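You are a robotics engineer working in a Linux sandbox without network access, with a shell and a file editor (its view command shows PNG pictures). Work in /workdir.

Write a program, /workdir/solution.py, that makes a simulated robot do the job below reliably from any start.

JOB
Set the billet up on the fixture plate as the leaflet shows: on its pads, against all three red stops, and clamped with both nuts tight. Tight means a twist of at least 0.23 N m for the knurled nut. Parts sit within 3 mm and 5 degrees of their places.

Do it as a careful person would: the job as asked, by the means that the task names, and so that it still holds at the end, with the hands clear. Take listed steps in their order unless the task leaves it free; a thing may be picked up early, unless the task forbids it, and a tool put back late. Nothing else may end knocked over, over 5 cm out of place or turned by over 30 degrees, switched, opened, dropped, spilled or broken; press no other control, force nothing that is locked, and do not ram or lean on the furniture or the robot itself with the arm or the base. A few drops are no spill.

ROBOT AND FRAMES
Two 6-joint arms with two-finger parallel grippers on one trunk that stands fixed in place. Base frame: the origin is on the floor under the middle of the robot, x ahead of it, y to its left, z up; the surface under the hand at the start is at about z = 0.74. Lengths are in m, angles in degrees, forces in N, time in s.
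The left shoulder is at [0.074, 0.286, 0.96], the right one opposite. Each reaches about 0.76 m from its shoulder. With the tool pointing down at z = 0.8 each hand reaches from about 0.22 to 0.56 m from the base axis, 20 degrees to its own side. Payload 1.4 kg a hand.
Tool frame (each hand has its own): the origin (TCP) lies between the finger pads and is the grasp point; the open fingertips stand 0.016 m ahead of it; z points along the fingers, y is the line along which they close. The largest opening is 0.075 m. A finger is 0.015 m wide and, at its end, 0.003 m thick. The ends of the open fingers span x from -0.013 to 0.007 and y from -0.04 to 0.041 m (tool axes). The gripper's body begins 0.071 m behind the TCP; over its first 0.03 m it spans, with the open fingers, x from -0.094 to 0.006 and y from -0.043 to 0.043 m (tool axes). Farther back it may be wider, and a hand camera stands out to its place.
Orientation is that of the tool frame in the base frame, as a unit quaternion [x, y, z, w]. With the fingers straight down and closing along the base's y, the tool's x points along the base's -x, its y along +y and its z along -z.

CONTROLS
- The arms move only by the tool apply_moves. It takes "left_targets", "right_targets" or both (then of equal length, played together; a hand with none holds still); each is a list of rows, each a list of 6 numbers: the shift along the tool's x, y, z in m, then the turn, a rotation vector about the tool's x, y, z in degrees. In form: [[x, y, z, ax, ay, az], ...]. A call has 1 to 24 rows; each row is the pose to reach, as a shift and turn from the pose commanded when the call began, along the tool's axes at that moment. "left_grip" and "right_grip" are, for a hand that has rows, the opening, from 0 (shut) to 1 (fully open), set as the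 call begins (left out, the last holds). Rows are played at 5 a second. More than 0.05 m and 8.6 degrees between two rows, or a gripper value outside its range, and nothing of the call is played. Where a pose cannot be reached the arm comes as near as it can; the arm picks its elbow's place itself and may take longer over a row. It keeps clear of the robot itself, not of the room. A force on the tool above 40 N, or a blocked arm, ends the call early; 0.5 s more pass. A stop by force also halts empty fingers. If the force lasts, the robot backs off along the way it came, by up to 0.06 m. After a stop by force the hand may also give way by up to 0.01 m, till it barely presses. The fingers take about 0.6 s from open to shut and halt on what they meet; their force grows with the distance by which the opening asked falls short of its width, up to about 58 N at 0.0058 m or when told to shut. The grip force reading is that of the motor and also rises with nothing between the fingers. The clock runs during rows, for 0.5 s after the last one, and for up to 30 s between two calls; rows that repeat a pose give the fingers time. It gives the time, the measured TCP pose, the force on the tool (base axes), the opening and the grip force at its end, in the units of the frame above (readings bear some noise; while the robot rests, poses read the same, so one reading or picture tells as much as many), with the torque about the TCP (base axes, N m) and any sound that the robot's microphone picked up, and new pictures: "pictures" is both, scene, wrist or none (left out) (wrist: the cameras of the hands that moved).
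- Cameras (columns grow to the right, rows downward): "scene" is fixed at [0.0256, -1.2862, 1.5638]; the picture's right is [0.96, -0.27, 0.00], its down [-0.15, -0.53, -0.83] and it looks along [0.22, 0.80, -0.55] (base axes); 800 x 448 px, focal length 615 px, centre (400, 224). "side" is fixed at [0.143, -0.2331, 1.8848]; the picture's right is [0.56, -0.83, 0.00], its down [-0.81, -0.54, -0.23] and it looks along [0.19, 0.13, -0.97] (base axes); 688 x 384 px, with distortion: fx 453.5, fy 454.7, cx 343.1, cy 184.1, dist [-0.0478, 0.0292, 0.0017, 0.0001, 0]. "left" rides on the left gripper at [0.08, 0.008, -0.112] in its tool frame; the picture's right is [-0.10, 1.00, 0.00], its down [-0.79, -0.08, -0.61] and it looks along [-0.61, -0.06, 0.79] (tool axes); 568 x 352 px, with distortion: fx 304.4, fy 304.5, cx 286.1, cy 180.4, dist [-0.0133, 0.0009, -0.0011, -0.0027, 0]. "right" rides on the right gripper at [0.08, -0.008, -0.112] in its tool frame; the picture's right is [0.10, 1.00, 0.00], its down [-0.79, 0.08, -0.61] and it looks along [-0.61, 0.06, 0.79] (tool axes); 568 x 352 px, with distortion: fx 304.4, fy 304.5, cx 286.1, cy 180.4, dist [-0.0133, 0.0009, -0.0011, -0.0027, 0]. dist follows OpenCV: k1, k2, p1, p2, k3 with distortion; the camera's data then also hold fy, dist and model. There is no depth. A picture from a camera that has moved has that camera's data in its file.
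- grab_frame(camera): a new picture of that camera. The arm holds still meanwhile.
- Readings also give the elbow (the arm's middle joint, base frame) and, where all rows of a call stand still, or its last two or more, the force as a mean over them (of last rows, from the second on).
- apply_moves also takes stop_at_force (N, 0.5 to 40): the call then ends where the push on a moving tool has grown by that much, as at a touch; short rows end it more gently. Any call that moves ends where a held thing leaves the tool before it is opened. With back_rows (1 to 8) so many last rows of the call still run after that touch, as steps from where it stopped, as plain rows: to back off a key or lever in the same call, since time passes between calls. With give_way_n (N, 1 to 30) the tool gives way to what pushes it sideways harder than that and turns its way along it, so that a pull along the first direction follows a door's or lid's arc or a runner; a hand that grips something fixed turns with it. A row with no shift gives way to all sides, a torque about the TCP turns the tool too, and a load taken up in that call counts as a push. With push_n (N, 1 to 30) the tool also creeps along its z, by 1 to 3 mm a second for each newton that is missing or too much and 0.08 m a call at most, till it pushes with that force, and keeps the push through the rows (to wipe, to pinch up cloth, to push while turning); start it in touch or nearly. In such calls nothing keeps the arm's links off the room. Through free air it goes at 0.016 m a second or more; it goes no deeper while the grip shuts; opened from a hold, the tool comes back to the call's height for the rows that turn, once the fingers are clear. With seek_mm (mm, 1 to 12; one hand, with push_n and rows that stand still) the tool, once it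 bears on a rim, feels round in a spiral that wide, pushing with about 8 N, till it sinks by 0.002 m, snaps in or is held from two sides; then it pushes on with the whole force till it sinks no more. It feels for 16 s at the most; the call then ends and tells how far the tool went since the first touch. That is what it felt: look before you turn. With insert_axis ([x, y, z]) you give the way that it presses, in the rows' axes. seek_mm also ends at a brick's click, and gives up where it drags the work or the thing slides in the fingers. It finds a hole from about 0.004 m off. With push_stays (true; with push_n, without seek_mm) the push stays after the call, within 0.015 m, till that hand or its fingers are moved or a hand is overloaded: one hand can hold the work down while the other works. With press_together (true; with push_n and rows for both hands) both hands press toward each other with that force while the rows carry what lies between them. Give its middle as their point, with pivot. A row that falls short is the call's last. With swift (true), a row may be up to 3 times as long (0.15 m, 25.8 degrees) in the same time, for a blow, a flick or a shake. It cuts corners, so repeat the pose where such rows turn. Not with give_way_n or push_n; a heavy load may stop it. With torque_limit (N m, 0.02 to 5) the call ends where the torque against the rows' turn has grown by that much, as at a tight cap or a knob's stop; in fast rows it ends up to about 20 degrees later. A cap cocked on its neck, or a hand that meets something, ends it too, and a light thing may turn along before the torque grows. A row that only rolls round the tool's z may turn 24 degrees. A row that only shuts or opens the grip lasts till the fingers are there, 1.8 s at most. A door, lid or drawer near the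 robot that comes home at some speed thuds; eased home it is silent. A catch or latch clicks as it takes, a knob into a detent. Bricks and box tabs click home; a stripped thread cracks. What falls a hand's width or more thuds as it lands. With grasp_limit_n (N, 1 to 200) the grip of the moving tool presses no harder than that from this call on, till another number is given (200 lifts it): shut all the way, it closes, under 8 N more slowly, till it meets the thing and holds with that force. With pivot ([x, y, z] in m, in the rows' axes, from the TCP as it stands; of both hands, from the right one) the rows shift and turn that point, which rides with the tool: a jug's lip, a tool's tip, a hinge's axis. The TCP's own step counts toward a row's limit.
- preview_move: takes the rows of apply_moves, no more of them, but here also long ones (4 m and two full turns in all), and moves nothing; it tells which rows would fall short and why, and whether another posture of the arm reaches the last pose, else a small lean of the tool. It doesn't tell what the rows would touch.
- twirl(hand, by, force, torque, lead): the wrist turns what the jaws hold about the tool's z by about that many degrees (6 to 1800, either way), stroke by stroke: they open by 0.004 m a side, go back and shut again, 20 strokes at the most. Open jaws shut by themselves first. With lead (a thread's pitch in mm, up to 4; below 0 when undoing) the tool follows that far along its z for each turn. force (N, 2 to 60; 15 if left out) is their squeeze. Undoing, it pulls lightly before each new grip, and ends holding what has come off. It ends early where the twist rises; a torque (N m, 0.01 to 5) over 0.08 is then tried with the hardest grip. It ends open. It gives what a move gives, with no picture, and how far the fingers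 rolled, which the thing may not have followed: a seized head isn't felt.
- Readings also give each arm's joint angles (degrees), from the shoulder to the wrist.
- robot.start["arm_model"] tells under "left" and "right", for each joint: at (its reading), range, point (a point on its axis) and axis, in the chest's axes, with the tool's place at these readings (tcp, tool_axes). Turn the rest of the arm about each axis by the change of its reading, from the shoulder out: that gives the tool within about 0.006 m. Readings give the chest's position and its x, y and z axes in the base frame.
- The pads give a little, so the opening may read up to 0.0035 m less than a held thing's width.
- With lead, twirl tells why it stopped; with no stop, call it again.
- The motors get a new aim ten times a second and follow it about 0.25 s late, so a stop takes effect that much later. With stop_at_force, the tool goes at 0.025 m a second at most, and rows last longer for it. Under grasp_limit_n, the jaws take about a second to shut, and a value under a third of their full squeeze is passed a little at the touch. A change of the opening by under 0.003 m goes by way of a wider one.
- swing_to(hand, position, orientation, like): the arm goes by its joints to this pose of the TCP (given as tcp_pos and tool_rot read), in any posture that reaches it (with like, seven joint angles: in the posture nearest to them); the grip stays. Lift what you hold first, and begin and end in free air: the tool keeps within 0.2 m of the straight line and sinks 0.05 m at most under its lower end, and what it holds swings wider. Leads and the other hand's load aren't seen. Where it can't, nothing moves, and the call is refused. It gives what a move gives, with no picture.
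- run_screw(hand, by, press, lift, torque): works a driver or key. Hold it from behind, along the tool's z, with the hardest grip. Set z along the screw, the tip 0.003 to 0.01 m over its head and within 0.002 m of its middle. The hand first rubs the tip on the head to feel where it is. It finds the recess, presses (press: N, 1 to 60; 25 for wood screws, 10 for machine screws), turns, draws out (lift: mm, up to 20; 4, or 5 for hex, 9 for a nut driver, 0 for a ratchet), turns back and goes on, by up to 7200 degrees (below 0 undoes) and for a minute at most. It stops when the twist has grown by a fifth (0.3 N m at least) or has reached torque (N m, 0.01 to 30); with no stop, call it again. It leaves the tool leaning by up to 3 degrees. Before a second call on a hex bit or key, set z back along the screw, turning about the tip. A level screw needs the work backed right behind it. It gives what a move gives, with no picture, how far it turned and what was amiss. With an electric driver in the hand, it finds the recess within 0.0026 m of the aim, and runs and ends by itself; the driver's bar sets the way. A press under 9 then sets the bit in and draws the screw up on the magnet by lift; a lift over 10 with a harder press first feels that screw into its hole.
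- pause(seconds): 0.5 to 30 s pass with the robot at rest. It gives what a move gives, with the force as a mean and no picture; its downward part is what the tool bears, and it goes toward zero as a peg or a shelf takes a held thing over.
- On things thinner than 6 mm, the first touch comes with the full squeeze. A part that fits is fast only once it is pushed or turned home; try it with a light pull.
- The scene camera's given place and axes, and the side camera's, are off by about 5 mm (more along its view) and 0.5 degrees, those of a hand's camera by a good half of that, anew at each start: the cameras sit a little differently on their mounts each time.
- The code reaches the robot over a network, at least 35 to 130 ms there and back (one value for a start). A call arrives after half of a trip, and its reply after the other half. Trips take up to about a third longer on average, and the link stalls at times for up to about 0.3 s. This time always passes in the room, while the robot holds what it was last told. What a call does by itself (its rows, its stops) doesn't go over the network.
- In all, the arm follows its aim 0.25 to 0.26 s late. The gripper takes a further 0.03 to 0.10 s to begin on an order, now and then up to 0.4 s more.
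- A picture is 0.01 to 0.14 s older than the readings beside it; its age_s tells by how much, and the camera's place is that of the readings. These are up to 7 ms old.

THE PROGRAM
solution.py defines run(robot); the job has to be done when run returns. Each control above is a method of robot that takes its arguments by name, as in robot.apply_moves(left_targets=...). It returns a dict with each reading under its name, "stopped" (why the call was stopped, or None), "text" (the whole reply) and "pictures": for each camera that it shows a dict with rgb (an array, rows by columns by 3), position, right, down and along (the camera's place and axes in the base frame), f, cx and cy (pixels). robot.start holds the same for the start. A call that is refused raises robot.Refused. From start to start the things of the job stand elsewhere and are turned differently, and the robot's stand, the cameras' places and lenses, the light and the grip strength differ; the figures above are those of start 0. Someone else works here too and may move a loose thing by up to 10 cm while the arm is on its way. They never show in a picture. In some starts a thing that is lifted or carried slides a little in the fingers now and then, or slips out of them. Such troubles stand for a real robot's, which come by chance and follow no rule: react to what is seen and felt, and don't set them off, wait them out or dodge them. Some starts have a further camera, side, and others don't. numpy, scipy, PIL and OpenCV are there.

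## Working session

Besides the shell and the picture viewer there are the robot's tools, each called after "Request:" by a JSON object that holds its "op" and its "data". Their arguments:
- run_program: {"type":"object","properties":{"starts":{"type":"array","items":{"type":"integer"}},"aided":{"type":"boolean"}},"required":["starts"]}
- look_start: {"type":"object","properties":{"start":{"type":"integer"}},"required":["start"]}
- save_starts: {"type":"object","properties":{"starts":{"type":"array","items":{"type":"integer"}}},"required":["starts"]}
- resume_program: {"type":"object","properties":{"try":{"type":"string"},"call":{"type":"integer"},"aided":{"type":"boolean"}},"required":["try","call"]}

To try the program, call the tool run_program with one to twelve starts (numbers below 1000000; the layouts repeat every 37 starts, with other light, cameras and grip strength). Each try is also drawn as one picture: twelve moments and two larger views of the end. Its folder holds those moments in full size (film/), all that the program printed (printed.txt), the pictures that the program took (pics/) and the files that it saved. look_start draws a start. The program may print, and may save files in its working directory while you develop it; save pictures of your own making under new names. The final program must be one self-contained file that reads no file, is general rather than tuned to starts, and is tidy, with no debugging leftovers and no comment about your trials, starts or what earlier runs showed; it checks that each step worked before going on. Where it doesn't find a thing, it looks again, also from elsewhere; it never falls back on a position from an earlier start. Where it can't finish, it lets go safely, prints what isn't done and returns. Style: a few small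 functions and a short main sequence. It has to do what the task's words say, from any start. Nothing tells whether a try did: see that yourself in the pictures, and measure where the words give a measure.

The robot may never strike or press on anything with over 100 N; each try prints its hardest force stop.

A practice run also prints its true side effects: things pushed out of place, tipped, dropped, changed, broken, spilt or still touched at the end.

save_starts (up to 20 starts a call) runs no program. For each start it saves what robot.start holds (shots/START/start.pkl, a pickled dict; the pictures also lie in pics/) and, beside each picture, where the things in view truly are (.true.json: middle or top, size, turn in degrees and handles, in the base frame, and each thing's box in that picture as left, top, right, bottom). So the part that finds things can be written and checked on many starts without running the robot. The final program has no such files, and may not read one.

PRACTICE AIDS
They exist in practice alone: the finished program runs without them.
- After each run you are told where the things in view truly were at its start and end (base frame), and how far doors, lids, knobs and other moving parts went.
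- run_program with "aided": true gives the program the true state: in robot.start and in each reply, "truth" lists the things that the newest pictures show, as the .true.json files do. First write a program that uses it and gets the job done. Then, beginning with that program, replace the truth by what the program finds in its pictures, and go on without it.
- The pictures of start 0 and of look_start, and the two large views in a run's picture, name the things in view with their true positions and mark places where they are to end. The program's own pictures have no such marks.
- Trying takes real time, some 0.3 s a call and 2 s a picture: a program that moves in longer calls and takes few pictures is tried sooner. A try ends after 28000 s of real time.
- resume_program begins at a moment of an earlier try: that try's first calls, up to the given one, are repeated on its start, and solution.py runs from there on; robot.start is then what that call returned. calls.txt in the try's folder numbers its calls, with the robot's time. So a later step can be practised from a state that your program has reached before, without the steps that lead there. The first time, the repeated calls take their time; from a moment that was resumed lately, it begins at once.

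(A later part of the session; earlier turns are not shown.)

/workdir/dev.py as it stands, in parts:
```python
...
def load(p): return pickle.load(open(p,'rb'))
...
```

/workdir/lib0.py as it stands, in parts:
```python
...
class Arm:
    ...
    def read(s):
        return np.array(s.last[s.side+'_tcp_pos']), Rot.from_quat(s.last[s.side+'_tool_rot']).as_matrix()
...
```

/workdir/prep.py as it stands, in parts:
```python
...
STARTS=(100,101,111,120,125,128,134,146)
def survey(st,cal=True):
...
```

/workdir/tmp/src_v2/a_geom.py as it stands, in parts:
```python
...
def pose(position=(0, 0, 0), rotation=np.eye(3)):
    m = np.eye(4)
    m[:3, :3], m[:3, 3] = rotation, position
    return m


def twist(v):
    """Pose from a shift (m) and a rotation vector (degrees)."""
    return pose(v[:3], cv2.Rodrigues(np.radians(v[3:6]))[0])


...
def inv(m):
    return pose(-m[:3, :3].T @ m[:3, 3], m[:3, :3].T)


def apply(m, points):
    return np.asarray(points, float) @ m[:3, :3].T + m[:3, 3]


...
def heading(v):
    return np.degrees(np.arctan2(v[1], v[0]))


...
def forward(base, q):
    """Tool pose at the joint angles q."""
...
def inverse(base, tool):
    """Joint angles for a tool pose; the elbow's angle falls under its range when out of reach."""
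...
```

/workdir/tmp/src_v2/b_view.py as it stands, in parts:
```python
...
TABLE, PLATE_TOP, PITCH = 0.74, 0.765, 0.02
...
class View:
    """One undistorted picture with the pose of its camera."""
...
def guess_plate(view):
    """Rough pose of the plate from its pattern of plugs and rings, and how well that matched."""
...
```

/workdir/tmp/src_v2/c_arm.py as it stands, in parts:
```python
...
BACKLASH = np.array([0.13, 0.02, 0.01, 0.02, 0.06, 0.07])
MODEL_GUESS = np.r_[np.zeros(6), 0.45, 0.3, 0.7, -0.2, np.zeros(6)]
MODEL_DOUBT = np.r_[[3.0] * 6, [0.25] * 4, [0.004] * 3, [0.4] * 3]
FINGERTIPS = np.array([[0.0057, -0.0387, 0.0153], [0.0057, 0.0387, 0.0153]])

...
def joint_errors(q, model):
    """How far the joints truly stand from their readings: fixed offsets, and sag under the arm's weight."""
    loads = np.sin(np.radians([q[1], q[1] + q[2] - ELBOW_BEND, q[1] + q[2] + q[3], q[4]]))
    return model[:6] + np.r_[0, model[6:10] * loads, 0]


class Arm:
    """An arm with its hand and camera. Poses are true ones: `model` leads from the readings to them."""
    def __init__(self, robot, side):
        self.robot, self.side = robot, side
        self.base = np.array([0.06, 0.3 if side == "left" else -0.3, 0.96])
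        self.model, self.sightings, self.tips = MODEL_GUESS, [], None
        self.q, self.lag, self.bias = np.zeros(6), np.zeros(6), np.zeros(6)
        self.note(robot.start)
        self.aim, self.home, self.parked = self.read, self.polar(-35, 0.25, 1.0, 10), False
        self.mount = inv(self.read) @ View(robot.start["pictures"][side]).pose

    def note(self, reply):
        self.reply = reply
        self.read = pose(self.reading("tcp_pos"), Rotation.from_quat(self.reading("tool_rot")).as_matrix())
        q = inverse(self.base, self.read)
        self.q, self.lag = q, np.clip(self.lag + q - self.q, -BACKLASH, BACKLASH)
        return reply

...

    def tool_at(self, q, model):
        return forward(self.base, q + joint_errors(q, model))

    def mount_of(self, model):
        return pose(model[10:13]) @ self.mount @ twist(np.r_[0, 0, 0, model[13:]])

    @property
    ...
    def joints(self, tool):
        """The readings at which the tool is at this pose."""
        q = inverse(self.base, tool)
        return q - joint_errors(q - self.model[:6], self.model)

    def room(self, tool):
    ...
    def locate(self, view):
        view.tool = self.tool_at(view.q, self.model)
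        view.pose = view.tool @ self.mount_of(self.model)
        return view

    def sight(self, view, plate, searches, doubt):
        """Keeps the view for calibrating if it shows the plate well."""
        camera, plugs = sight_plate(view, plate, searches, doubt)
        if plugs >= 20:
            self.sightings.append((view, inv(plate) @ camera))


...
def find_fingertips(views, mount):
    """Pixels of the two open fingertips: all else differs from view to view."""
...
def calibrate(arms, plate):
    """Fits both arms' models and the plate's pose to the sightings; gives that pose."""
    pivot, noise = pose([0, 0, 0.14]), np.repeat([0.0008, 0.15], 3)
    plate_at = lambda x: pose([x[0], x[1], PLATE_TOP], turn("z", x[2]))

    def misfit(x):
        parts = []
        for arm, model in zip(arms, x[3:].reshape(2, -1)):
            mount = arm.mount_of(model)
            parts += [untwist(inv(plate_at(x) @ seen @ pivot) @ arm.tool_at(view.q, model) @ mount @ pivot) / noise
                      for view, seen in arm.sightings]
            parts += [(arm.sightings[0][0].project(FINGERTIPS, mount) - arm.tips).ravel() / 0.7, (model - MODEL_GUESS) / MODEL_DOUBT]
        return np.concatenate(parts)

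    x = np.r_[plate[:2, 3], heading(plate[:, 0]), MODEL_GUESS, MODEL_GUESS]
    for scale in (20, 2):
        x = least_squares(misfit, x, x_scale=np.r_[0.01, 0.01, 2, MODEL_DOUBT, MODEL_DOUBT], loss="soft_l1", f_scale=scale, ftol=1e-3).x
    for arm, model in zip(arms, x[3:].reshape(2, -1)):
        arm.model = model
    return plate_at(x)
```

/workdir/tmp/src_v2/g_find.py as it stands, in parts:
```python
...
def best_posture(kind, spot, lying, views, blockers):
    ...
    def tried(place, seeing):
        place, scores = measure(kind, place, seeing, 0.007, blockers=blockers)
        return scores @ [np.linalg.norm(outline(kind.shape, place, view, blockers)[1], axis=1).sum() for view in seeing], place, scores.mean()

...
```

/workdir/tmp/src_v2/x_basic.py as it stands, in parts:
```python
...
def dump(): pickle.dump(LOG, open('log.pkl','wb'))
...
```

```bash
cd /workdir; cat src/k_do.py src/x_dev.py tmp/r1.py mk.py st.sh lg.py; cat tmp/c10.py
```

```text
# ---------------------------------------------------------------- picking and placing

MISHAPS = 3  # with one kind of part, before giving up
SQUEEZE = 100  # N: more than the fingers can give
NUDGES = [(0, 0), (0, 0), (1, 0), (-1, 0), (0, 0), (2, 0), (-2, 0), (0, 0.8), (0, -0.8), (0, 0), (3.2, 0), (-3.2, 0), (4.5, 0), (-4.5, 0)]


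def study(bench, arms, thing, count, used=()):
    """Close views of a thing; a long one is seen from farther and from two sides."""
    return look_at(bench, arms, thing.centre, *((0.17, count) if thing.kind.round else (0.27, 2)), used)


def refine(bench, thing, views, slack=0.002):
    """Corrects a thing's place from views, of which the last has to show it there. `slack`: how unsure its height is."""
    place, scores = measure(thing.kind, thing.place, views, 0.004 + slack / 2, (0.02, 0.02, slack), bench.blockers(thing.centre, thing.kind))
    note("refine", np.round(scores, 2), np.round(1000 * (place - thing.place)[:3, 3], 1), arm=views[-1].arm, kind=thing.kind, place=place)
    if min(scores[-1], scores.mean()) < 0.45:
        bench.misses.append((thing.kind, thing.centre))
        raise Trouble(f"the {thing.kind.name} is no longer where it was")
    thing.place = place


def approach(bench, move):
    """Brings the open hand over the part, and finds that again. Gives the views, or None if it lies otherwise than planned."""
    arm, thing, kind = move.arm, move.thing, move.thing.kind
    hover = arm.within_reach(raised(thing.place @ move.pick, 0.05))
    views = study(bench, [arm], thing, 1, [(hover @ arm.mount)[:3, 3]])
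    travel(bench, arm, hover, Heights(bench.bodies()))
    views.append(arm.look())
    found = candidates(bench, kind, views, thing.centre, (0.04 if kind.round else 0.09,) * 2, 2, bench.of(PLATE)[0].covers(thing.centre))
    found = [other for other in found if other.score > 0.45 and np.linalg.norm(other.centre - thing.centre) < 0.03]
    note("approach", [(round(f.score, 2), np.round(1000 * (f.centre - thing.centre), 1)) for f in found[:2]])
    if found:
        thing.place, thing.score = kind.like(found[0].place, thing.place), found[0].score
    refine(bench, thing, views)
    change = untwist(inv(move.origin) @ thing.place)
    if np.linalg.norm(change[3:]) < 20 and Grasp(arm, thing.place @ move.pick, move.openings[0] - GAP, 0.02, Heights(bench.bodies(thing))).cost is not None:
        return views
    return None


def pick(bench, move, views):
    """Grips the part and lifts it a little; gives its pose in the tool frame."""
    arm, thing, kind = move.arm, move.thing, move.thing.kind
    tool = lambda: thing.place @ move.pick
    arm.grip(move.openings[0])
    arm.settle(arm.within_reach(raised(tool(), kind.height - kind.low + 0.01)), 0.003, 3)
    arm.settle(tool(), 0.003, 2)
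    refine(bench, thing, views + [arm.look()])
    if np.linalg.norm((arm.tool - tool())[:3, 3]) > 0.0012:
        arm.settle(tool(), 0.0012, 5)
    shift = apply(inv(arm.tool) @ tool(), GRIP) - GRIP
    arm.grip(0, grasp_limit_n=SQUEEZE)
    note("gripped", arm.reading("opening"), np.round(1000 * shift, 1), arm=arm)
    if not arm.holds(kind.width) or not arm.line(arm.within_reach(raised(arm.target, kind.entry + 0.014)), 0.006):
        bench.misses.append((kind, thing.centre))
        raise Trouble(f"the {kind.name} was not picked up")
    return pose(shift * [1, 0, 1]) @ inv(move.put)


def on_plate(bench, view):
    """The shift that takes a place on the plate to where this view has it."""
    camera, plugs = sight_plate(view, bench.plate)
    note("plugs", plugs)
    return np.eye(4) if camera is None else view.pose @ inv(camera)


def check_hold(arm, kind):
    if not arm.holds(kind.width):
        raise Trouble(f"the {kind.name} slipped out of the fingers")


def line_up(bench, move, held):
    """Looks at the held part, which may have slid down, and at the plate. Gives its pose in the tool frame, and its place as this arm has it."""
    arm, kind = move.arm, move.thing.kind
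    view = arm.look()
    check_hold(arm, kind)
    place = pose((on_plate(bench, view) @ move.place)[:3, 3], move.place[:3, :3])
    fits = [measure(kind, raised(view.tool @ held, -slide), [view], 0.004, (0.003, 0.003, 0.003 + slide)) for slide in np.arange(0, 0.02, 0.004)]
    seen, scores = max(fits, key=lambda f: f[1][0] + 0.2 * (f is fits[0]))
    note("line up", np.round(1000 * (place - move.place)[:3, 3], 1), np.round([f[1][0] for f in fits], 2), np.round(1000 * (inv(view.tool) @ seen - held)[:3, 3], 1), arm=arm, kind=kind, place=seen, seat=place, before=view.tool @ held)
    return inv(view.tool) @ seen if scores[0] > 0.5 else held, place


def insert(bench, move, held):
    """Lowers the part into its hole or over its stud, trying again a little to the side where it does not go."""
    arm, kind = move.arm, move.thing.kind
    for ahead, aside in NUDGES:
        if ahead == aside == 0:
            held, place = line_up(bench, move, held)
        tool = place @ inv(held)
        tool[:3, 3] += 0.0015 * (ahead * np.cross(tool[:3, 1], UP) + aside * tool[:3, 1])
        arm.settle(raised(tool, kind.entry + 0.004))
        before = arm.tool
        arm.line(raised(tool, kind.drop - 0.004), 0.003)
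        check_hold(arm, kind)
        miss = (arm.tool - tool)[:3, 3]
        note("insert", ahead, aside, np.round(1000 * (before - tool)[:2, 3], 1), np.round(1000 * (arm.tool @ held - place)[:3, 3], 1), np.round(arm.reading("contact_force")), arm=arm)
        if start_thread(bench, move, tool, place) if kind is NUT else miss[2] < kind.entry - 0.006 and np.hypot(*miss[:2]) < 0.01:
            return
        arm.line(raised(tool, kind.entry + 0.01), 0.006)
    raise Trouble(f"the {kind.name} did not go to its place")


def set_billet(bench, move, held):
    """Sets the billet on its pads a little short of the stops, then slides it against them."""
    arm, toward = move.arm, bench.plate[:3, :3] @ [1, 1, 0]
    held, place = line_up(bench, move, held)
    at = lambda press, height: pose(press * toward + height * UP) @ place @ inv(held)
    arm.settle(at(-0.006, BILLET.entry + 0.006), 0.002, 3)
    arm.settle(at(-0.005, 0.0015), 0.002, 3)
    note("billet low", np.round(1000 * (arm.tool @ held - place)[:3, 3], 1), np.round(arm.reading("contact_force")), arm=arm)
    for press, height in ((0.02, -0.002), (0.02, -0.016), (0.005, -0.014)):
        arm.line(at(press, height), 0.003)
        note("billet", np.round(1000 * (arm.tool @ held - place)[:3, 3], 1), np.round(arm.reading("contact_force")), arm=arm)
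    check_hold(arm, BILLET)


def set_down(arm, tool):
    """Lowers what the hand holds onto a level place."""
    arm.settle(raised(tool, 0.008), 0.002, 3)
    arm.line(raised(tool, -0.003), 0.003)


def let_go(arm, opening):
    arm.grip(max(opening, arm.reading("opening")))
    arm.line(arm.within_reach(raised(arm.tool, 0.05)), 0.008)


def bring(bench, move, place, held):
    """Carries the held part to just over a place."""
    kind = move.thing.kind
    cargo = apply(held, np.concatenate([solid.skin(0.008) for solid in kind.shape]))
    travel(bench, move.arm, move.arm.within_reach(raised(place @ inv(held), kind.entry + 0.018)), Heights(bench.bodies(move.thing)), cargo)


def carry(bench, move):
    """Takes one part to its seat or to a rest on the way there. After a mishap, what the hand still holds goes back."""
    arm, thing, kind = move.arm, move.thing, move.thing.kind
    views = approach(bench, move)
    if views is None:
        return
    try:
        held = pick(bench, move, views)
        if not bench.of(PLATE)[0].covers(move.place[:3, 3]):
            bring(bench, move, move.place, held)
            set_down(arm, raised(move.place, kind.drop) @ inv(held))
        else:
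            if kind is NUT:
                move.place = turning(arm, move.place @ inv(held), move.place, Heights(bench.bodies(thing)), 90)[-1] @ held
            bring(bench, move, move.place, held)
            (set_billet if kind is BILLET else insert)(bench, move, held)
        thing.place = move.place
    except Trouble:
        if arm.holds(kind.width):
            bring(bench, move, thing.place, inv(move.pick))
            set_down(arm, thing.place @ move.pick)
        else:
            thing.place = arm.tool @ inv(move.pick)
        raise
    finally:
        let_go(arm, move.openings[1])


def confirm(bench, thing):
    """Looks from two sides whether a part is in its seat."""
    views = study(bench, [arm for arm in bench.arms if not arm.parked] or bench.arms, thing, 2)
    for view in views:
        view.pose = inv(on_plate(bench, view)) @ view.pose
    refine(bench, thing, views, 0.008 if thing.kind is NUT else 0.003)
    seat = bench.seat_of(thing)
    note("confirm", seat is not None, *[np.round(untwist(inv(thing.kind.like(s, thing.place)) @ thing.place) * [1e3, 1e3, 1e3, 1, 1, 1], 1) for s in bench.free_seats(thing.kind) if np.linalg.norm((s - thing.place)[:3, 3]) < 0.02])
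    if seat is not None:
        thing.place, thing.seated = seat, True


def set_all(bench, kind):
    """Brings a part of this kind to each of its seats, looking and trying again after a mishap."""
    mishaps, lost = 0, None
    for _ in range(8 + 5 * len(kind.seats)):
        if not bench.free_seats(kind) or mishaps > MISHAPS:
            break
        checkpoint(bench)
        thing = None
        try:
            if lost is not None or not bench.loose(kind):
                point, lost = lost, None
                search(bench, kind, point)
            thing = next((t for t in bench.loose(kind) if bench.seat_of(t, 0.012 if kind is NUT else 0.003) is not None), None)
            if thing is None:
                move = plan(bench, kind, mishaps)
                thing = move.thing
                carry(bench, move)
                continue
            if kind is NUT:
                tighten(bench, thing)
            confirm(bench, thing)
        except Trouble as trouble:
            note("TROUBLE", trouble)
            mishaps += 1
            if thing := thing or min(bench.loose(kind), key=lambda t: t.score, default=None):
                bench.things.remove(thing)
                lost = thing.centre
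    if bench.free_seats(kind):
        raise Trouble(f"a {kind.name} is not in its place")


# ---------------------------------------------------------------- the nuts

TIGHT = 0.5  # N m: twice what the job asks, as the joints' friction shows in the reading


def turning(arm, tool, stud, heights, degrees):
    """The poses through which the hand is free to turn about a stud, by so many degrees at the most."""
    poses = (moved(tool, stud[:3, 3], np.r_[np.zeros(5), angle]) for angle in np.linspace(0, degrees, abs(degrees) // 5 + 1)[1:])
    return [tool, *itertools.takewhile(lambda p: Grasp(arm, p, NUT.width, 0.03, heights).cost is not None, poses)]


def start_thread(bench, move, tool, place):
    """Turns the nut onto the end of the stud, and tries with a light pull whether it has taken."""
    arm = move.arm
    poses = turning(arm, raised(tool, 0.001), place, Heights(bench.bodies(move.thing)), -170)
    arm.glide(poses)
    check_hold(arm, NUT)
    low = arm.tool[2, 3]
    arm.line(raised(poses[-1], 0.022), 0.006)
    taken = arm.tool[2, 3] - low < 0.006
    note("thread", 5 * len(poses), round(1000 * (arm.tool[2, 3] - low), 1), np.round(arm.reading("contact_force")), arm=arm)
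    arm.glide([raised(poses[-1], 0.005)] if taken else [raised(tool, 0.02) for tool in poses[::-1]])
    return taken


def tighten(bench, nut):
    """Turns a nut down, stroke by stroke, until the twist has twice stopped the hand."""
    heights, stud = Heights(bench.bodies(nut)), pose([*nut.place[:2, 3], PLATE_TOP + NUT.seats[0][2, 3] + 0.002])
    choices = [(grasp, turning(grasp.arm, turning(grasp.arm, grasp.tool, stud, heights, 85)[-1], stud, heights, -170))
               for grasp in grasps(bench.arms, NUT, stud, heights, 0.03).values()]
    if not choices:
        raise Trouble("a nut is out of reach")
    grasp, poses = max(choices, key=lambda c: len(c[1]) / (3 + c[0].cost))
    arm, stops, turned = grasp.arm, 0, 0
    travel(bench, arm, arm.within_reach(raised(grasp.tool, 0.04)), heights)
    shift = pose(apply(on_plate(bench, arm.look()), stud[:3, 3]) - stud[:3, 3])
    poses = [shift @ tool for tool in poses]
    arm.line(shift @ grasp.tool, 0.006, opening=NUT.width + GAP)
    note("tighten", arm.side, round(np.degrees(np.arccos(-grasp.tool[2, 2] * 0.999999))), 5 * len(poses))
    for _ in range(5000 // (5 * len(poses))):
        arm.glide(poses[min(range(len(poses)), key=lambda k: np.abs(poses[k] - arm.tool).sum())::-1])
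        arm.settle(poses[0], 0.0015, 3)
        arm.grip(0, grasp_limit_n=SQUEEZE)
        if not arm.holds(NUT.width):
            break
        stops = 0 if arm.glide(poses, torque_limit=TIGHT) else stops + 1
        note("stroke", stops, round(np.linalg.norm(untwist(inv(poses[0]) @ arm.tool)[3:])), np.round(1000 * (arm.tool - poses[-1])[:3, 3], 1), arm.reading("ft_torque"), arm.reading("opening"))
        arm.grip(NUT.width + GAP)
        if stops == 2:
            break
    let_go(arm, NUT.width + GAP)
    if stops < 2:
        raise Trouble("a nut did not come tight")


import pickle, time, base64, traceback
np.set_printoptions(precision=4, suppress=True, linewidth=200, legacy='1.25')
LOG=[]; DEV={'calls':0,'robot':None}
NAMES={'pad':'rest pad','stop':'stop pin','heel pillar':'heel pillar','billet':'flat billet','strap':'strap clamp','washer':'clamp washer','nut':'knurled nut'}
KINDS={k.name:k for k in (*STEPS,RACK,STAND,PLATE,LEAFLET,TRUNK)}
def note(*a,arm=None,**kw):
    if 'kind' in kw: kw['kind']=kw['kind'].name
    line=f"{DEV['calls']} "+' '.join(map(str,a))
    LOG.append(dict(kw,line=line,call=DEV['calls'],tool=None if arm is None else arm.tool))
    open('notes.txt','a').write(line+'\n')
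def log(**kw): LOG.append(dict(kw,call=DEV['calls']))
class Spy:
    def __init__(s,robot): s.r=robot; s.start=robot.start; s.Refused=robot.Refused
    def __getattr__(s,n):
        def f(**kw):
            DEV['calls']+=1; r=getattr(s.r,n)(**kw); DEV['last']=r
            odd=[l for l in r.get('text','').split('\n') if l.strip() and not l.startswith(('t:','left_','right_','chest','picture')) and 'pics/' not in l and 'joints allow' not in l]
            if odd: note('CALL',' | '.join(odd)[:260])
            return r
        return f
_look=Arm.look
def look(self):
    v=_look(self); ok,j=cv2.imencode('.jpg',v.rgb,[cv2.IMWRITE_JPEG_QUALITY,97,cv2.IMWRITE_JPEG_SAMPLING_FACTOR,cv2.IMWRITE_JPEG_SAMPLING_FACTOR_444])
    LOG.append(dict(view=dict(png=j,lens=v.lens,pose=v.pose,tool=v.tool,q=v.q,opening=v.opening,side=self.side),call=DEV['calls'],truth=self.reply.get('truth')))
    return v
Arm.look=look
def checkpoint(bench,name=None):
    S=dict(arms=[{k:v for k,v in A.__dict__.items() if k not in('robot','sightings','reply')} for A in bench.arms],things=[{**t.__dict__,'kind':t.kind.name} for t in bench.things],call=DEV['calls'])
    pickle.dump(S,open(f"state{DEV['calls']}.pkl",'wb')); note('--- checkpoint')
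def restore(robot,blob):
    S=pickle.loads(base64.b64decode(blob)) if isinstance(blob,bytes) else blob; B=Bench.__new__(Bench); B.arms=[]; B.things=[]; DEV['calls']=S['call']; B.misses=[]
    for d in S['arms']:
        A=Arm.__new__(Arm); A.__dict__.update(d); A.robot=robot; A.sightings=[]; B.arms.append(A)
        if robot is not None: A.note(robot.start)
    for d in S['things']:
        t=Thing.__new__(Thing); t.__dict__.update(d); t.kind=KINDS[d['kind']]; B.things.append(t)
    return B
def dump(): pickle.dump(LOG,open('log.pkl','wb'))
def run(robot):
    robot=Spy(robot); t0=time.time()
    bench=restore(robot,BLOB) if 'BLOB' in globals() else Bench(robot)
    try:
        if not bench.of(PLATE):
            survey(bench)
            note('stock',[len(a.sightings) for a in bench.arms],*[t.kind.name[:3]+'%.2f'%t.score for t in bench.things[2:]])
        for kind in STEPS: set_all(bench,kind)
        for nut in bench.of(NUT): tighten(bench,nut)
        for arm in bench.arms: travel(bench,arm,arm.home,Heights(bench.bodies()))
        print('done')
    except Exception as e:
        note('END',traceback.format_exc()); print(traceback.format_exc()[-300:] if not isinstance(e,Trouble) else e)
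    checkpoint(bench); print(DEV['calls'],round(time.time()-t0),round(time.process_time())); dump()
import sys,base64,glob
src=''.join(open(f).read() for f in sorted(glob.glob('src/[a-w]_*.py')))+open('src/x_dev.py').read()
if len(sys.argv)>2: src+='\nBLOB=%r\n'%base64.b64encode(open(sys.argv[2],'rb').read())
open('solution.py','w').write(src+'\n'+open(sys.argv[1]).read())
exec(compile(open('solution.py').read(),'solution.py','exec'),{})
# usage: st.sh RUNPREFIX : odd events per start
for d in runs/$1_*; do echo "== $d $(tail -1 $d/printed.txt | cut -c1-80)"; grep -E "TROUBLE|CALL|search|END|confirm False|insert .* \[.* .* (1[0-9]|2[0-9]|[7-9])\.[0-9]?\] \[|plan .*\]\]$" $d/notes.txt | grep -v "torque grew" | cut -c1-${2:-150} | head -${3:-25}; done
import sys,time,pickle,glob
for f in sorted(glob.glob('src/[a-w]_*.py'))+['src/x_dev.py']: exec(open(f).read())
from dev import load,sheet,overlay
def note(*a,**k): print(*a)
np.set_printoptions(precision=2,suppress=True,linewidth=220)
def views(run,B=None):
    L=load(f'runs/{run}/log.pkl'); V={}
    for l in L:
        if 'view' in l:
            d=l['view']; rgb=cv2.imdecode(d['png'],1); K=d['lens']; p=d['pose']
            v=View(dict(rgb=rgb,f=K[0,0],fy=K[1,1],cx=K[0,2],cy=K[1,2],right=p[:3,0],down=p[:3,1],along=p[:3,2],position=p[:3,3]))
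            v.tool,v.q,v.opening,v.side,v.truth=d['tool'],d['q'],d['opening'],d['side'],l['truth']; V[l['call']]=v
            if B: v.arm=B.arms[v.side=='left']; v.arm.locate(v)
    return V,[l for l in L if 'line' in l]
def state(run,call):
    ns=sorted(int(f.split('state')[-1][:-4]) for f in glob.glob(f'runs/{run}/state*.pkl'))
    return restore(None,load(f'runs/{run}/state{max([n for n in ns if n<=call],default=ns[0])}.pkl'))
def pics(run,a,b,cols=3,scale=1,name='tmp/a.png'):
    V,N=views(run); ims=[]
    for c,v in V.items():
        if a<=c<=b:
            im=(255*(v.rgb/255)**.8).astype(np.uint8)
            for n in N:
                if n['call']==c and 'place' in n:
                    for u,w in v.project(outline(KINDS[n['kind']].shape,n['place'],v,[])[0][::2]): cv2.circle(im,(round(u),round(w)),0,(0,255,255),-1)
            cv2.putText(im,str(c),(4,16),0,.6,(255,255,0),2); ims.append(im)
    sheet(ims,cols,name,scale)
__name__='x'
exec(open('tmp/c9.py').read())
g=np.r_[np.zeros(12),.3,-.1,.95,-.6,0,0,0,0,0,0,0,-1,0,0,0]
def D(cross,scale,base=.006): return np.r_[[3]*6,[.004]*3,[.4]*3,[.4]*4,[cross]*3,[base]*3,[.5]*2,[scale]*3]
for run,xy in TRUE.items():
    c0,P,As,sights,rows=load(f'tmp/cal_{run}.pkl'); P=pose([*xy,PLATE_TOP])
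    for l in (0,1):
        A=As[l]; ss=[s for s in sights if s[1]==l]; rr=[r for r in rows if r[1]==l]
        for name,d in dict(plain=D(1e-4,1e-6)).items():
            f=lambda m:np.concatenate([untwist(inv(P@s[3]@pivot)@cam(A,s[2],m,err1)@pivot)/noise for s in ss]+[rayres(A,r,m,err1)/.001 for r in rr]+[tipres(A,m),(m-g)/d])
            R=least_squares(f,g,x_scale=d,loss='soft_l1',f_scale=2,ftol=1e-4); m=R.x
            es=R.fun[:6*len(ss)].reshape(-1,6)*noise*[1e3,1e3,1e3,1,1,1]; er=np.array([np.linalg.norm(rayres(A,r,m,err1)) for r in rr])*1e3
            print(run[4:].ljust(7),l,round(R.cost),'off',m[:6],'mount',m[6:9]*1e3,m[9:12],'sag',m[12:16],'base',m[19:22]*1e3,m[22:24])
```

```bash
cd /workdir; cat tmp/c9.py; echo ------; cat tmp/v8.py; echo -----; cat prep.py; echo ----; cat tmp/m5.py; echo; cat dev.py; du -sh runs; df -h . | tail -1
```

```text
exec(open('lg.py').read())
TRUE={'024_start4':(.37,0),'024_start20':(.42,-.05),'024_start0':(.37,-.15),'024_start9':(.42,-.05)}
pivot=pose([0,0,.14]); noise=np.repeat([.0008,.15],3)
def S(q): return np.sin(np.radians([q[1],q[1]+q[2]-ELBOW_BEND,q[1]+q[2]+q[3]]))
def err0(q,m): return joint_errors(q,np.r_[m[:6],m[12:16]])
def err1(q,m):
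    s=S(q); e=joint_errors(q,np.r_[m[:6],m[12:16]]); e[1]+=m[16]*s[1]+m[17]*s[2]; e[2]+=m[18]*s[2]; return e
MODELS={'now':(err0,np.r_[np.zeros(12),.45,.3,.7,-.2],np.r_[[3]*6,[.004]*3,[.4]*3,[.25]*4]),
        'cross':(err1,np.r_[np.zeros(12),.45,.3,.7,-.2,0,0,0],np.r_[[3]*6,[.004]*3,[.4]*3,[1]*7]),
        'base':(err1,np.r_[np.zeros(12),.45,.3,.7,-.2,0,0,0,np.zeros(8)],np.r_[[3]*6,[.004]*3,[.4]*3,[1]*7,[.003]*3,[.5]*2,[.01]*3])}
def cam(A,q,m,err):
    e=err(q,m); 
    if len(m)>19: e[:3]+=m[24:27]*(q[:3]-[0,50,70])
    T=forward(A['base'],q+e)
    if len(m)>19: T=pose(A['base']+m[19:22])@twist(np.r_[0,0,0,m[22:24],0])@pose(-A['base'])@T
    return T@pose(m[6:9])@A['mount']@twist(np.r_[0,0,0,m[9:12]])
def tipres(A,m):
    M=pose(m[6:9])@A['mount']@twist(np.r_[0,0,0,m[9:12]]); l=apply(inv(M),FINGERTIPS)@A['lens'].T
    return (l[:,:2]/l[:,2:]-A['tips']).ravel()/.7
def rayres(A,r,m,err):
    C=cam(A,r[2],m,err); d=apply(C,r[4])-r[3]; u=r[3]-C[:3,3]; u/=np.linalg.norm(u); return d-u*(u@d)
if __name__=='__main__':
  for run,xy in TRUE.items():
    c0,P,As,sights,rows=load(f'tmp/cal_{run}.pkl'); P=pose([*xy,PLATE_TOP])
    for l in (0,1):
        A=As[l]; ss=[s for s in sights if s[1]==l]; rr=[r for r in rows if r[1]==l]
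        for name,(err,g,d) in MODELS.items():
            f=lambda m:np.concatenate([untwist(inv(P@s[3]@pivot)@cam(A,s[2],m,err)@pivot)/noise for s in ss]+[rayres(A,r,m,err)/.001 for r in rr]+[tipres(A,m),(m-g)/d])
            R=least_squares(f,g,x_scale=d,loss='soft_l1',f_scale=2,ftol=1e-4); m=R.x
            es=R.fun[:6*len(ss)].reshape(-1,6)*noise*[1e3,1e3,1e3,1,1,1]; er=np.array([np.linalg.norm(rayres(A,r,m,err)) for r in rr])*1e3
            print(run[4:],l,name.ljust(5),round(R.cost),'sight',es.std(0),'ray',np.percentile(er,[50,90,100]),m[12:19],m[19:22]*1e3,m[22:24],m[24:]*100)
------
exec(open('lg.py').read()); exec(open('src/x_exp.py').read().split('def go(')[1].split('\n',1)[1])
for run in ('024_start4','024_start20','024_start0','024_start9'):
    B=state(run,0); V,N=views(run,B); rows=[]; sights=[]
    c0=min(int(f.split('state')[-1][:-4]) for f in glob.glob(f'runs/{run}/state*.pkl'))
    for c,v in V.items():
        cam,n=sight_plate(v,B.plate,(.008,.004),(.005,1))
        if n>=20: sights.append((c,v.side=='left',v.q,inv(B.plate)@cam,n,v.opening))
        for t in v.truth or []:
            if t['name'] not in ('stop pin','knurled nut','rest pad') or t['tilt']>3: continue
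            K,p=truth_place(t); cen=np.array(t['centre'])
            if cen[2]>.78 or B.of(PLATE)[0].covers(cen): continue
            d=np.linalg.norm(v.eye-cen)
            if d>.33 or not best_views([v],K,p): continue
            pl=null_space([cen-v.eye]).T
            m,s=fit(K.shape,p,v,cen,.016*pl)
            if s>1.4: rows.append((c,v.side=='left',v.q,cen,apply(inv(v.pose),cen+m[:3]),v.opening))
    for A in B.arms: A.robot=None
    pickle.dump((c0,B.plate,[dict(mount=A.mount,base=A.base,model=A.model,tips=A.tips,lens=[v for v in V.values() if v.arm is A][0].lens) for A in B.arms],sights,rows),open(f'tmp/cal_{run}.pkl','wb'))
    print(run,len(sights),len(rows),[A.model for A in B.arms])
-----
import sys,time,pickle,glob
for f in ('a_geom','b_view','c_arm','d_shapes','e_fit','f_parts','g_find','h_plan','i_bench'): exec(open(f'src/{f}.py').read())
from dev import load,sheet,overlay
exec(open('src/x_exp.py').read())
np.set_printoptions(precision=2,suppress=True,linewidth=220)
STARTS=(100,101,111,120,125,128,134,146)
def survey(st,cal=True):
    L=load(glob.glob(f'runs/01[45]_start{st}/log.pkl')[0])
    class Rb: start=L[-1]
    B=Bench(Rb); arms=B.arms; V=[]; truth={}
    for l in L[:-1]:
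        A=arms[l['side']=='left']; v=View(l['pictures'][A.side]); v.arm,v.q,v.opening,v.tag=A,l['q'],.075,l['tag']; V.append(A.locate(v))
        for t in l['truth']: truth[t['name'],tuple(t['centre'])]=t
    for A in arms: A.table=table_colour([v for v in V if v.arm is A and v.tag=='survey'])
    if cal:
        M,P=load(f'tmp/sv{st}.pkl')
        for A,m in zip(arms,M): A.model=m
        for v in V: v.arm.locate(v)
        B.things.append(Thing(PLATE,P))
    return B,V,list(truth.values())
----
from prep import *
C=np.array([.51,-.06,0]); H=(.39,.66)
for st in STARTS:
    B,V,T=survey(st)
    TT=[Thing(*truth_place(t)) for t in T if t['name']!='leaflet']; t0=time.time()
    L=find_leaflet(V,B.plate); B.things.append(L); print('==',st,L.place[:2,3],round(heading(L.place[:,0])),round(L.score,2))
    for K in SIGNS:
        out=[]; need=1 if K in (RACK,STAND) else len(K.seats)
        cs=candidates(B,K,V,C,H,need+(2 if not K.round else 8)); k=0
        for th in cs:
            if any(t.covers(th.centre,.006) for t in B.of(K)): continue
            n=min(TT,key=lambda t:np.linalg.norm(t.centre-th.centre)); d=np.linalg.norm(n.centre-th.centre)
            ok=n.kind is K and d<.03 and abs(n.place[2,2]-th.place[2,2])<.3 and (K is not STRAP or n.place[:3,0]@th.place[:3,0]>.9)
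            out.append(f"{'*' if ok else '' if d>.022 else n.kind.name[:3]}{'L' if abs(th.place[2,2])<.5 else 'I' if th.place[2,2]<0 else 'U'}{th.score:.2f}")
            if k<need: B.things.append(th)
            k+=1
        print(f'{K.name[:4]}',*out[:need+2],end=' | ')
    print(round(time.time()-t0),'s')

import numpy as np, cv2, pickle, glob, json
from scipy.spatial.transform import Rotation as Rot
np.set_printoptions(precision=4, suppress=True, linewidth=200)
def load(p): return pickle.load(open(p,'rb'))
def Kd(pic): return np.array([[pic['f'],0,pic['cx']],[0,pic.get('fy',pic['f']),pic['cy']],[0,0,1.]]), np.array(pic.get('dist',np.zeros(5)),float)
def campose(pic):
    R=np.array([pic['right'],pic['down'],pic['along']]).T
    u,_,v=np.linalg.svd(R)
    return np.array(pic['position']),u@v
def proj(pic,P,pose=None):
    p,R=pose or campose(pic)
    K,d=Kd(pic)
    return cv2.projectPoints((np.asarray(P,float).reshape(-1,3)-p)@R,np.zeros(3),np.zeros(3),K,d)[0].reshape(-1,2)
def bird(pic,z,xs,ys,pose=None):
    X,Y=np.meshgrid(xs,ys,indexing='ij')
    uv=proj(pic,np.c_[X.ravel(),Y.ravel(),np.full(X.size,z)],pose).reshape(*X.shape,2).astype(np.float32)
    return cv2.remap(pic['rgb'],uv[...,0],uv[...,1],cv2.INTER_CUBIC)
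def sheet(ims,cols,name='tmp/a.png',scale=1):
    ims=[cv2.resize(i,None,fx=scale,fy=scale,interpolation=cv2.INTER_CUBIC if scale>1 else cv2.INTER_AREA) if scale!=1 else i for i in ims]
    h=max(i.shape[0] for i in ims); w=max(i.shape[1] for i in ims)
    ims=[np.dstack([i]*3) if i.ndim==2 else i for i in ims]
    ims=[np.pad(i,((0,h-i.shape[0]),(0,w-i.shape[1]),(0,0))) for i in ims]
    ims+=[ims[0]*0]*(-len(ims)%cols)
    cv2.imwrite(name,np.vstack([np.hstack(ims[i:i+cols]) for i in range(0,len(ims),cols)])[:,:,::-1])
def show(run,name='tmp/a.png',cols=3,sel=None,crop=None,scale=1):
    L=[l for l in load(glob.glob(f'runs/{run}_*/log.pkl')[0]) if l.get('pictures')]
    ims=[]
    for i,l in enumerate(L):
        if sel is not None and i not in sel: continue
        for k,p in l['pictures'].items():
            im=p['rgb']
            if crop: im=im[crop[0]:crop[1],crop[2]:crop[3]]
            im=cv2.resize(im,None,fx=scale,fy=scale,interpolation=cv2.INTER_CUBIC)
            cv2.putText(im,f"{i} {l['tag']}",(4,14),0,.5,(255,255,0),1); ims.append(im)
    sheet(ims,cols,name)
def overlay(v,pts,h=50,size=300,centre=None):
    uv=v.project(pts); u,w=(uv.mean(0) if centre is None else v.project(centre)).astype(int); u=int(np.clip(u,-100,660)); w=int(np.clip(w,-100,450))
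    im=np.pad(v.rgb,((300,300),(300,300),(0,0)))[w+300-h:w+300+h,u+300-h:u+300+h]
    im=(255*(cv2.resize(im,(size,size),interpolation=cv2.INTER_CUBIC)/255)**.7).astype(np.uint8)
    for a,b in (uv-[u-h,w-h]+.5)*size/2/h-.5: cv2.circle(im,(round(a),round(b)),1,(0,255,255),-1)
    return im
1.8G	runs
/dev/vda        252G  3.4G   78G   5% /
```

View /workdir/start0/pics/000_scene.png

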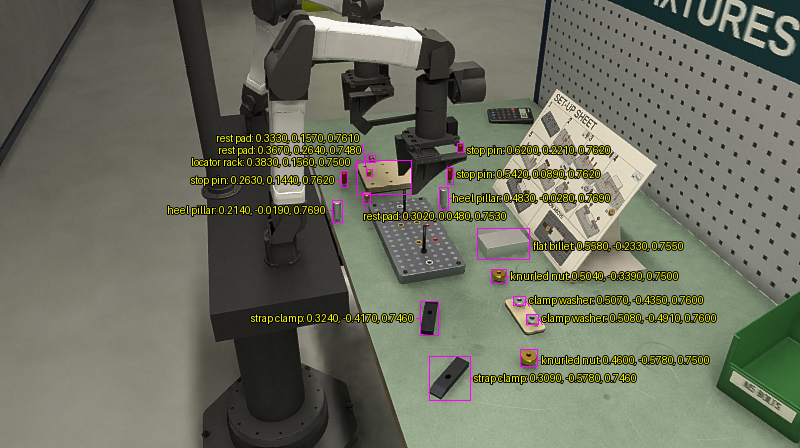

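```bash
cd /workdir; python - <<'EOF'
import re
s=open('src/c_arm.py').read()
s=s.replace('''MODEL_GUESS = np.r_[np.zeros(6), 0.45, 0.3, 0.7, -0.2, np.zeros(6)]
MODEL_DOUBT = np.r_[[3.0] * 6, [0.25] * 4, [0.004] * 3, [0.4] * 3]
''','''# An arm's model: the joints' offsets (6) and sag (4), the camera's shift and turn (6), the base's shift and tilt (5).
MODEL_GUESS = np.r_[0, 0.7, 0, 0, 0, 0, 0.37, 0.05, 1.0, -0.6, np.zeros(6), 0, 0, 0, 0, -1.1]
MODEL_DOUBT = np.r_[[0.6] * 3, [3.0] * 3, 0.1, [0.2] * 3, [0.004] * 3, [0.4] * 3, [0.006] * 3, 0.2, 0.4]
''')
s=s.replace('''    def tool_at(self, q, model):
        return forward(self.base, q + joint_errors(q, model))

    def mount_of(self, model):
        return pose(model[10:13]) @ self.mount @ twist(np.r_[0, 0, 0, model[13:]])
''','''    def footing(self, model):
        return pose(self.base) @ twist(np.r_[model[16:], 0]) @ pose(-self.base)

    def tool_at(self, q, model):
        return self.footing(model) @ forward(self.base, q + joint_errors(q, model))

    def mount_of(self, model):
        return pose(model[10:13]) @ self.mount @ twist(np.r_[0, 0, 0, model[13:16]])
''')
s=s.replace('''        q = inverse(self.base, tool)
        return q - joint_errors(q - self.model[:6], self.model)
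''','''        q = inverse(self.base, self.unfoot @ tool)
        return q - joint_errors(q - joint_errors(q, self.model), self.model)
''')
s=s.replace('''        self.model, self.sightings, self.tips = MODEL_GUESS, [], None
''','''        self.adopt(MODEL_GUESS)
        self.sightings, self.tips = [], None
''')
s=s.replace('''    def note(self, reply):
''','''    def adopt(self, model):
        self.model, self.unfoot = model, inv(self.footing(model))

    def note(self, reply):
''')
s=s.replace("        arm.model = model\n","        arm.adopt(model)\n")
open('src/c_arm.py','w').write(s)
EOF
cat > tmp/c11.py <<'EOF'
exec(open('lg.py').read())
TRUE={'024_start4':(.37,0),'024_start20':(.42,-.05),'024_start0':(.37,-.15),'024_start9':(.42,-.05)}
pivot=pose([0,0,.14])
class Vw:
    def __init__(s,q,lens): s.q,s.lens=q,lens
    project=View.project
def build(run,upto=None):
    c0,P,As,sights,rows=load(f'tmp/cal_{run}.pkl'); arms=[]
    for l,d in enumerate(As):
        A=Arm.__new__(Arm); A.base,A.mount,A.tips=d['base'],d['mount'],d['tips']; A.adopt(MODEL_GUESS)
        A.sightings=[(Vw(s[2],d['lens']),s[3]) for s in sights if s[1]==l and s[0]<=(upto or c0)]
        arms.append(A)
    return c0,P,arms,sights,rows
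def report(run,upto=None):
    c0,P,arms,sights,rows=build(run,upto); t0=time.time()
    P=calibrate(arms,P); D=P@inv(pose([*TRUE[run],PLATE_TOP]))
    print(run,'plate',P[:2,3]*1e3,heading(P[:,0]),round(time.time()-t0,1),[len(A.sightings) for A in arms])
    for l,A in enumerate(arms):
        cam=lambda q:A.tool_at(q,A.model)@A.mount_of(A.model)
        es=np.array([(cam(s[2])@pivot-P@s[3]@pivot)[:3,3] for s in sights if s[1]==l and s[0]>c0])*1e3
        er=[]
        for r in rows:
            if r[1]==l:
                C=cam(r[2]); c=apply(D,r[3]); d=apply(C,r[4])-c; u=c-C[:3,3]; u/=np.linalg.norm(u); er.append(np.linalg.norm(d-u*(u@d))*1e3)
        print('  ',l,'late sights mean',es.mean(0),'sd',es.std(0),'max',np.abs(es).max(0),'rays',np.percentile(er,[50,90,100]))
if __name__=='__main__':
    for run in TRUE: report(run)
EOF
python - < tmp/c11.py
```

```text
024_start4 plate [374.4    0.44] 0.01727160016074533 1.4 [14, 13]
   0 late sights mean [ 0.05  0.15 -0.13] sd [0.64 0.59 0.24] max [1.52 1.37 0.57] rays [0.81 1.55 2.46]
   1 late sights mean [ 0.1   0.01 -0.21] sd [0.43 0.37 0.23] max [0.97 1.03 0.53] rays [0.95 1.74 9.  ]
024_start20 plate [413.37 -50.84] -0.03123631553477007 1.7 [14, 14]
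   0 late sights mean [0.39 0.12 0.06] sd [0.64 0.44 0.3 ] max [1.96 1.05 0.63] rays [0.95 1.9  2.61]
   1 late sights mean [ 0.2   0.19 -0.61] sd [0.54 0.54 0.4 ] max [1.37 1.31 1.81] rays [0.85 1.42 1.56]
024_start0 plate [ 367.51 -150.02] -0.05967999277414579 1.3 [12, 12]
   0 late sights mean [ 0.19  0.11 -0.03] sd [0.47 0.49 0.25] max [0.97 1.3  0.46] rays [0.78 1.2  2.06]
   1 late sights mean [ 0.49  0.   -0.57] sd [0.46 0.49 0.53] max [1.49 1.2  1.83] rays [0.89 1.68 1.81]
024_start9 plate [414.72 -52.33] -0.46659266950885114 3.1 [14, 14]
   0 late sights mean [0.34 0.1  0.16] sd [0.34 0.38 0.29] max [0.94 0.97 0.74] rays [1.51 2.95 4.15]
   1 late sights mean [-0.06  0.45 -0.6 ] sd [0.6  0.64 0.37] max [1.53 2.01 1.59] rays [1.   2.27 2.66]
```

```bash
cd /workdir; cat > tmp/sv.py <<'EOF'
from prep import *
for st in STARTS:
    B,V,T=survey(st,False); t0=time.time()
    guesses={v:guess_plate(v) for v in V}; plate=max(guesses.values(),key=lambda g:g[0])[1]
    for arm in B.arms:
        own=[v for v in V if v.arm is arm]; arm.tips=find_fingertips([v for v in own if v.tag=='survey'],arm.mount)
        for v in sorted(own,key=lambda v:-guesses[v][0])[:8]: arm.sight(v,guesses[v][1],(0.008,0.006,0.003),(0.03,6))
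    plate=calibrate(B.arms,plate)
    for arm in B.arms: arm.sightings=[]
    for v in V: v.arm.sight(v.arm.locate(v),plate,(0.008,0.004),(0.005,1))
    plate=calibrate(B.arms,plate)
    pickle.dump(([A.model for A in B.arms],plate),open(f'tmp/sv{st}.pkl','wb'))
    print(st,plate[:2,3]*1e3,[len(A.sightings) for A in B.arms],round(time.time()-t0))
    for A in B.arms: print('   ',A.model[:10],A.model[10:13]*1e3,A.model[13:16],A.model[16:19]*1e3,A.model[19:])
EOF
sed -i 's/for A,m in zip(arms,M): A.model=m/for A,m in zip(arms,M): A.adopt(m)/' prep.py
python - < tmp/sv.py
python - <<'EOF'
s=open('src/g_find.py').read()
s=s.replace("return scores @ [np.linalg","return (scores - 0.6) @ [np.linalg")
open('src/g_find.py','w').write(s)
EOF
python - < tmp/m5.py
```

```text
100 [416.22 -96.13] [14, 13] 17
    [ 0.01  0.79 -0.02  0.16 -2.19 -2.23  0.35  0.04  1.19 -0.6 ] [-0.46 -2.1   0.42] [-0.45  0.1  -0.06] [-1.75 -0.95 -0.14] [-0.06 -1.28]
    [ 0.2   0.35 -0.15  2.32 -1.53 -2.65  0.34  0.03  0.94 -0.47] [ 1.4  -2.54 -0.53] [-0.17 -0.1  -0.05] [ 1.75  0.95 -1.36] [-0.14 -0.66]
101 [ 470.33 -104.23] [14, 12] 18
    [-0.29  0.41 -0.08  2.48  0.8  -0.41  0.38  0.05  1.17 -0.62] [0.12 0.87 1.82] [ 0.    0.03 -0.02] [ 9.1   0.44 -1.99] [ 0.02 -0.83]
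    [-0.52  0.3  -0.69 -2.09 -0.58 -2.26  0.44 -0.06  0.77 -0.58] [-1.08  1.31  1.84] [-0.36 -0.11  0.11] [-9.1  -0.44 -0.19] [-0.02 -0.53]
111 [ 367.68 -150.32] [12, 13] 16
    [ 0.15  1.01  0.05  0.46  0.73 -1.5   0.35  0.05  1.16 -0.56] [ 2.4   0.31 -1.69] [-0.15 -0.01 -0.05] [-0.14  1.63  0.24] [-0.07 -1.36]
    [-0.12  0.93 -0.25  0.71 -0.72  1.01  0.35  0.02  0.97 -0.54] [0.31 2.93 1.53] [-0.04  0.19 -0.01] [ 0.14 -1.63 -0.34] [-0.01 -1.14]
120 [414.6  -52.11] [14, 14] 18
    [-0.33  0.55  0.09  2.72 -0.28  1.39  0.36  0.06  1.14 -0.6 ] [ 1.82  0.92 -0.35] [-0.14  0.02  0.1 ] [ 4.9  -1.7  -2.37] [-0.01 -1.12]
    [-0.16  0.8  -0.07 -0.45  0.74 -0.19  0.39  0.04  0.99 -0.56] [-2.2   0.11  3.9 ] [-0.11 -0.16 -0.03] [-4.9   1.7  -0.32] [ 0.02 -1.19]
125 [ 371.97 -149.37] [12, 13] 18
    [-0.3   0.85 -0.04 -0.73 -1.03  2.94  0.36  0.04  1.14 -0.58] [ 4.96  1.11 -3.14] [-0.08 -0.27 -0.34] [-1.19 -2.21  1.68] [-0.11 -1.06]
    [ 0.44  0.61 -0.04 -0.37  1.63  0.92  0.36  0.05  0.97 -0.57] [-3.26 -2.5   0.72] [-0.07 -0.    0.07] [1.19 2.21 0.18] [ 0.12 -1.01]
128 [ 421.78 -102.31] [13, 14] 18
    [-0.4   0.71 -0.23 -0.25 -1.15 -2.88  0.37  0.03  1.13 -0.6 ] [-2.22 -1.59  0.97] [-0.36  0.14 -0.01] [-0.62 -1.26  0.68] [ 0.06 -0.91]
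    [ 0.43  0.69  0.08 -0.84  2.26  0.11  0.32  0.07  1.01 -0.6 ] [-3.51  0.6   1.24] [-0.13  0.37  0.15] [ 0.62  1.26 -0.41] [ 0.16 -1.31]
134 [ 517.8  -102.76] [16, 12] 18
    [ 0.05  0.53  0.14  0.77  1.4   1.14  0.38  0.07  1.05 -0.45] [-7.31  0.41  2.36] [-0.23  0.1  -0.06] [ 1.4   0.88 -1.16] [ 0.11 -1.1 ]
    [-0.23  0.41  0.07 -0.35 -0.02 -0.23  0.33  0.06  0.84 -0.56] [-2.38 -2.78  4.18] [-0.17 -0.11  0.09] [-1.4  -0.88 -0.51] [ 0.04 -0.94]
146 [407.97   2.2 ] [15, 15] 19
    [-0.49  0.48  0.17  3.64 -1.82  2.07  0.36  0.07  1.11 -0.61] [ 3.12  0.94 -4.16] [-0.01  0.08 -0.14] [ 4.31 -0.65 -3.39] [-0.06 -1.12]
    [ 0.04  0.17  0.14  1.59 -0.21  1.86  0.4   0.08  1.06 -0.59] [ 2.26  0.07 -2.6 ] [-0.15 -0.08  0.02] [-4.31  0.65 -0.15] [ 0.01 -0.59]
== 100 [ 0.72 -0.05] -12 0.87
rack *U1.68 U0.02 | wash *U1.12 | bill *U1.15 | stra *U1.51 *U1.42 U0.48 U0.15 | nut *U1.69 *U1.55 padI0.47 padU0.46 | stop *U1.61 *L1.51 *U1.18 L0.43 U0.28 | pad *U1.58 *U1.54 *U1.47 | wash *U1.27 *U1.23 U0.18 | heel *U0.94 *U0.84 L0.39 L0.37 | 27 s
== 101 [ 0.77 -0.15] 6 0.85
rack *U1.65 U0.02 | wash *U0.92 | bill *U1.22 | stra *U1.54 *U1.31 U0.23 | nut *U1.87 *U1.50 padI0.45 padU0.41 | stop *U1.39 *U1.38 *U1.20 L0.46 L0.40 | pad *U1.62 *U1.55 *U1.35 | wash *U1.04 *U0.94 | heel *U0.90 *U0.63 L0.38 U0.10 | 21 s
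== 111 [ 0.64 -0.18] -2 0.75
rack *U1.70 | wash *U1.15 | bill *U1.04 U0.15 | stra *U1.66 *U1.64 U0.26 | nut *U1.71 *U1.70 padI0.36 padI0.29 | stop *U1.74 *U1.24 *U1.19 L0.55 L0.25 | pad *U1.38 *U1.31 *L1.00 | wash *U1.40 *U1.35 | heel *U0.95 *U0.91 U0.26 U0.25 | 23 s
== 120 [0.72 0.01] 0 0.89
rack *U1.65 | wash *U1.11 | bill *U1.20 | stra *U1.60 *U1.51 U0.35 | nut *U1.82 *U1.75 padU0.42 padI0.40 | stop *U1.40 *U1.33 *U1.22 L0.21 U0.15 | pad *U1.30 *U1.29 *I0.82 padL0.81 | wash *U1.15 *U1.11 U0.37 | heel *U1.12 *U0.78 L0.33 L0.33 | 23 s
== 125 [ 0.61 -0.16] -10 0.88
rack *U1.52 | wash *U1.12 | bill *U1.66 | stra *U1.57 *U1.54 | nut *U1.85 *U1.66 padI0.32 padI0.27 | stop *U1.97 *U1.63 *U1.31 L0.41 U0.28 | pad *U1.62 *U1.51 *U1.13 L0.23 U0.20 | wash *U1.28 *U1.19 U0.47 | heel *U1.11 *U1.05 L0.32 L0.28 | 22 s
== 128 [ 0.71 -0.12] -6 0.84
rack *U1.45 U0.02 | wash *U1.00 | bill *U1.30 | stra *U1.54 *U1.48 U0.33 | nut *U1.66 *U1.57 padI0.40 padU0.38 | stop *U1.47 *U1.46 *U1.40 L0.23 | pad *U1.59 *U1.57 *U1.23 | wash *U1.14 *U1.03 heeU0.17 | heel *U0.90 *L0.83 L0.34 I0.21 | 17 s
== 134 [ 0.83 -0.1 ] -6 0.88
rack *U1.73 | wash *U1.13 | bill *U1.21 | stra *U1.67 *U1.50 U0.21 U0.10 | nut *U1.78 *U1.73 padI0.41 padI0.39 | stop *U1.47 *U1.44 *U1.30 stoL0.22 stoL0.08 | pad *U1.60 *U1.59 *U1.48 | wash *U1.21 *U1.21 U0.09 | heel *U1.07 *U0.45 L0.26 U0.24 | 17 s
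== 146 [ 0.69 -0.05] 20 0.82
rack *U1.54 | wash *U1.12 | bill *U1.58 | stra *U1.31 *U1.25 U0.43 | nut *U1.84 *U1.68 padI0.39 padI0.36 | stop *U1.85 *U1.32 *U1.24 stoL0.37 stoL0.19 | pad *U1.78 *U1.30 *U1.26 | wash *U1.54 *U1.53 U0.32 heeU0.16 | heel *U0.97 *L0.94 U0.32 U0.21 | 19 s
```

```bash
cd /workdir; python - <<'EOF'
s=open('src/x_dev.py').read()
s=s.replace("tool=None if arm is None else arm.tool))","tool=None if arm is None else arm.tool,now=DEV.get('last',{}).get('truth') if arm else None))")
s=s.replace("if k not in('robot','sightings','reply')","if k not in('robot','sightings','reply')")
open('src/x_dev.py','w').write(s)
s=open('src/k_do.py').read()
s=s.replace("MISHAPS = 3 ","MISHAPS = 4 ")
open('src/k_do.py','w').write(s)
EOF
python mk.py tmp/r1.py
```

```text
(no output)
```

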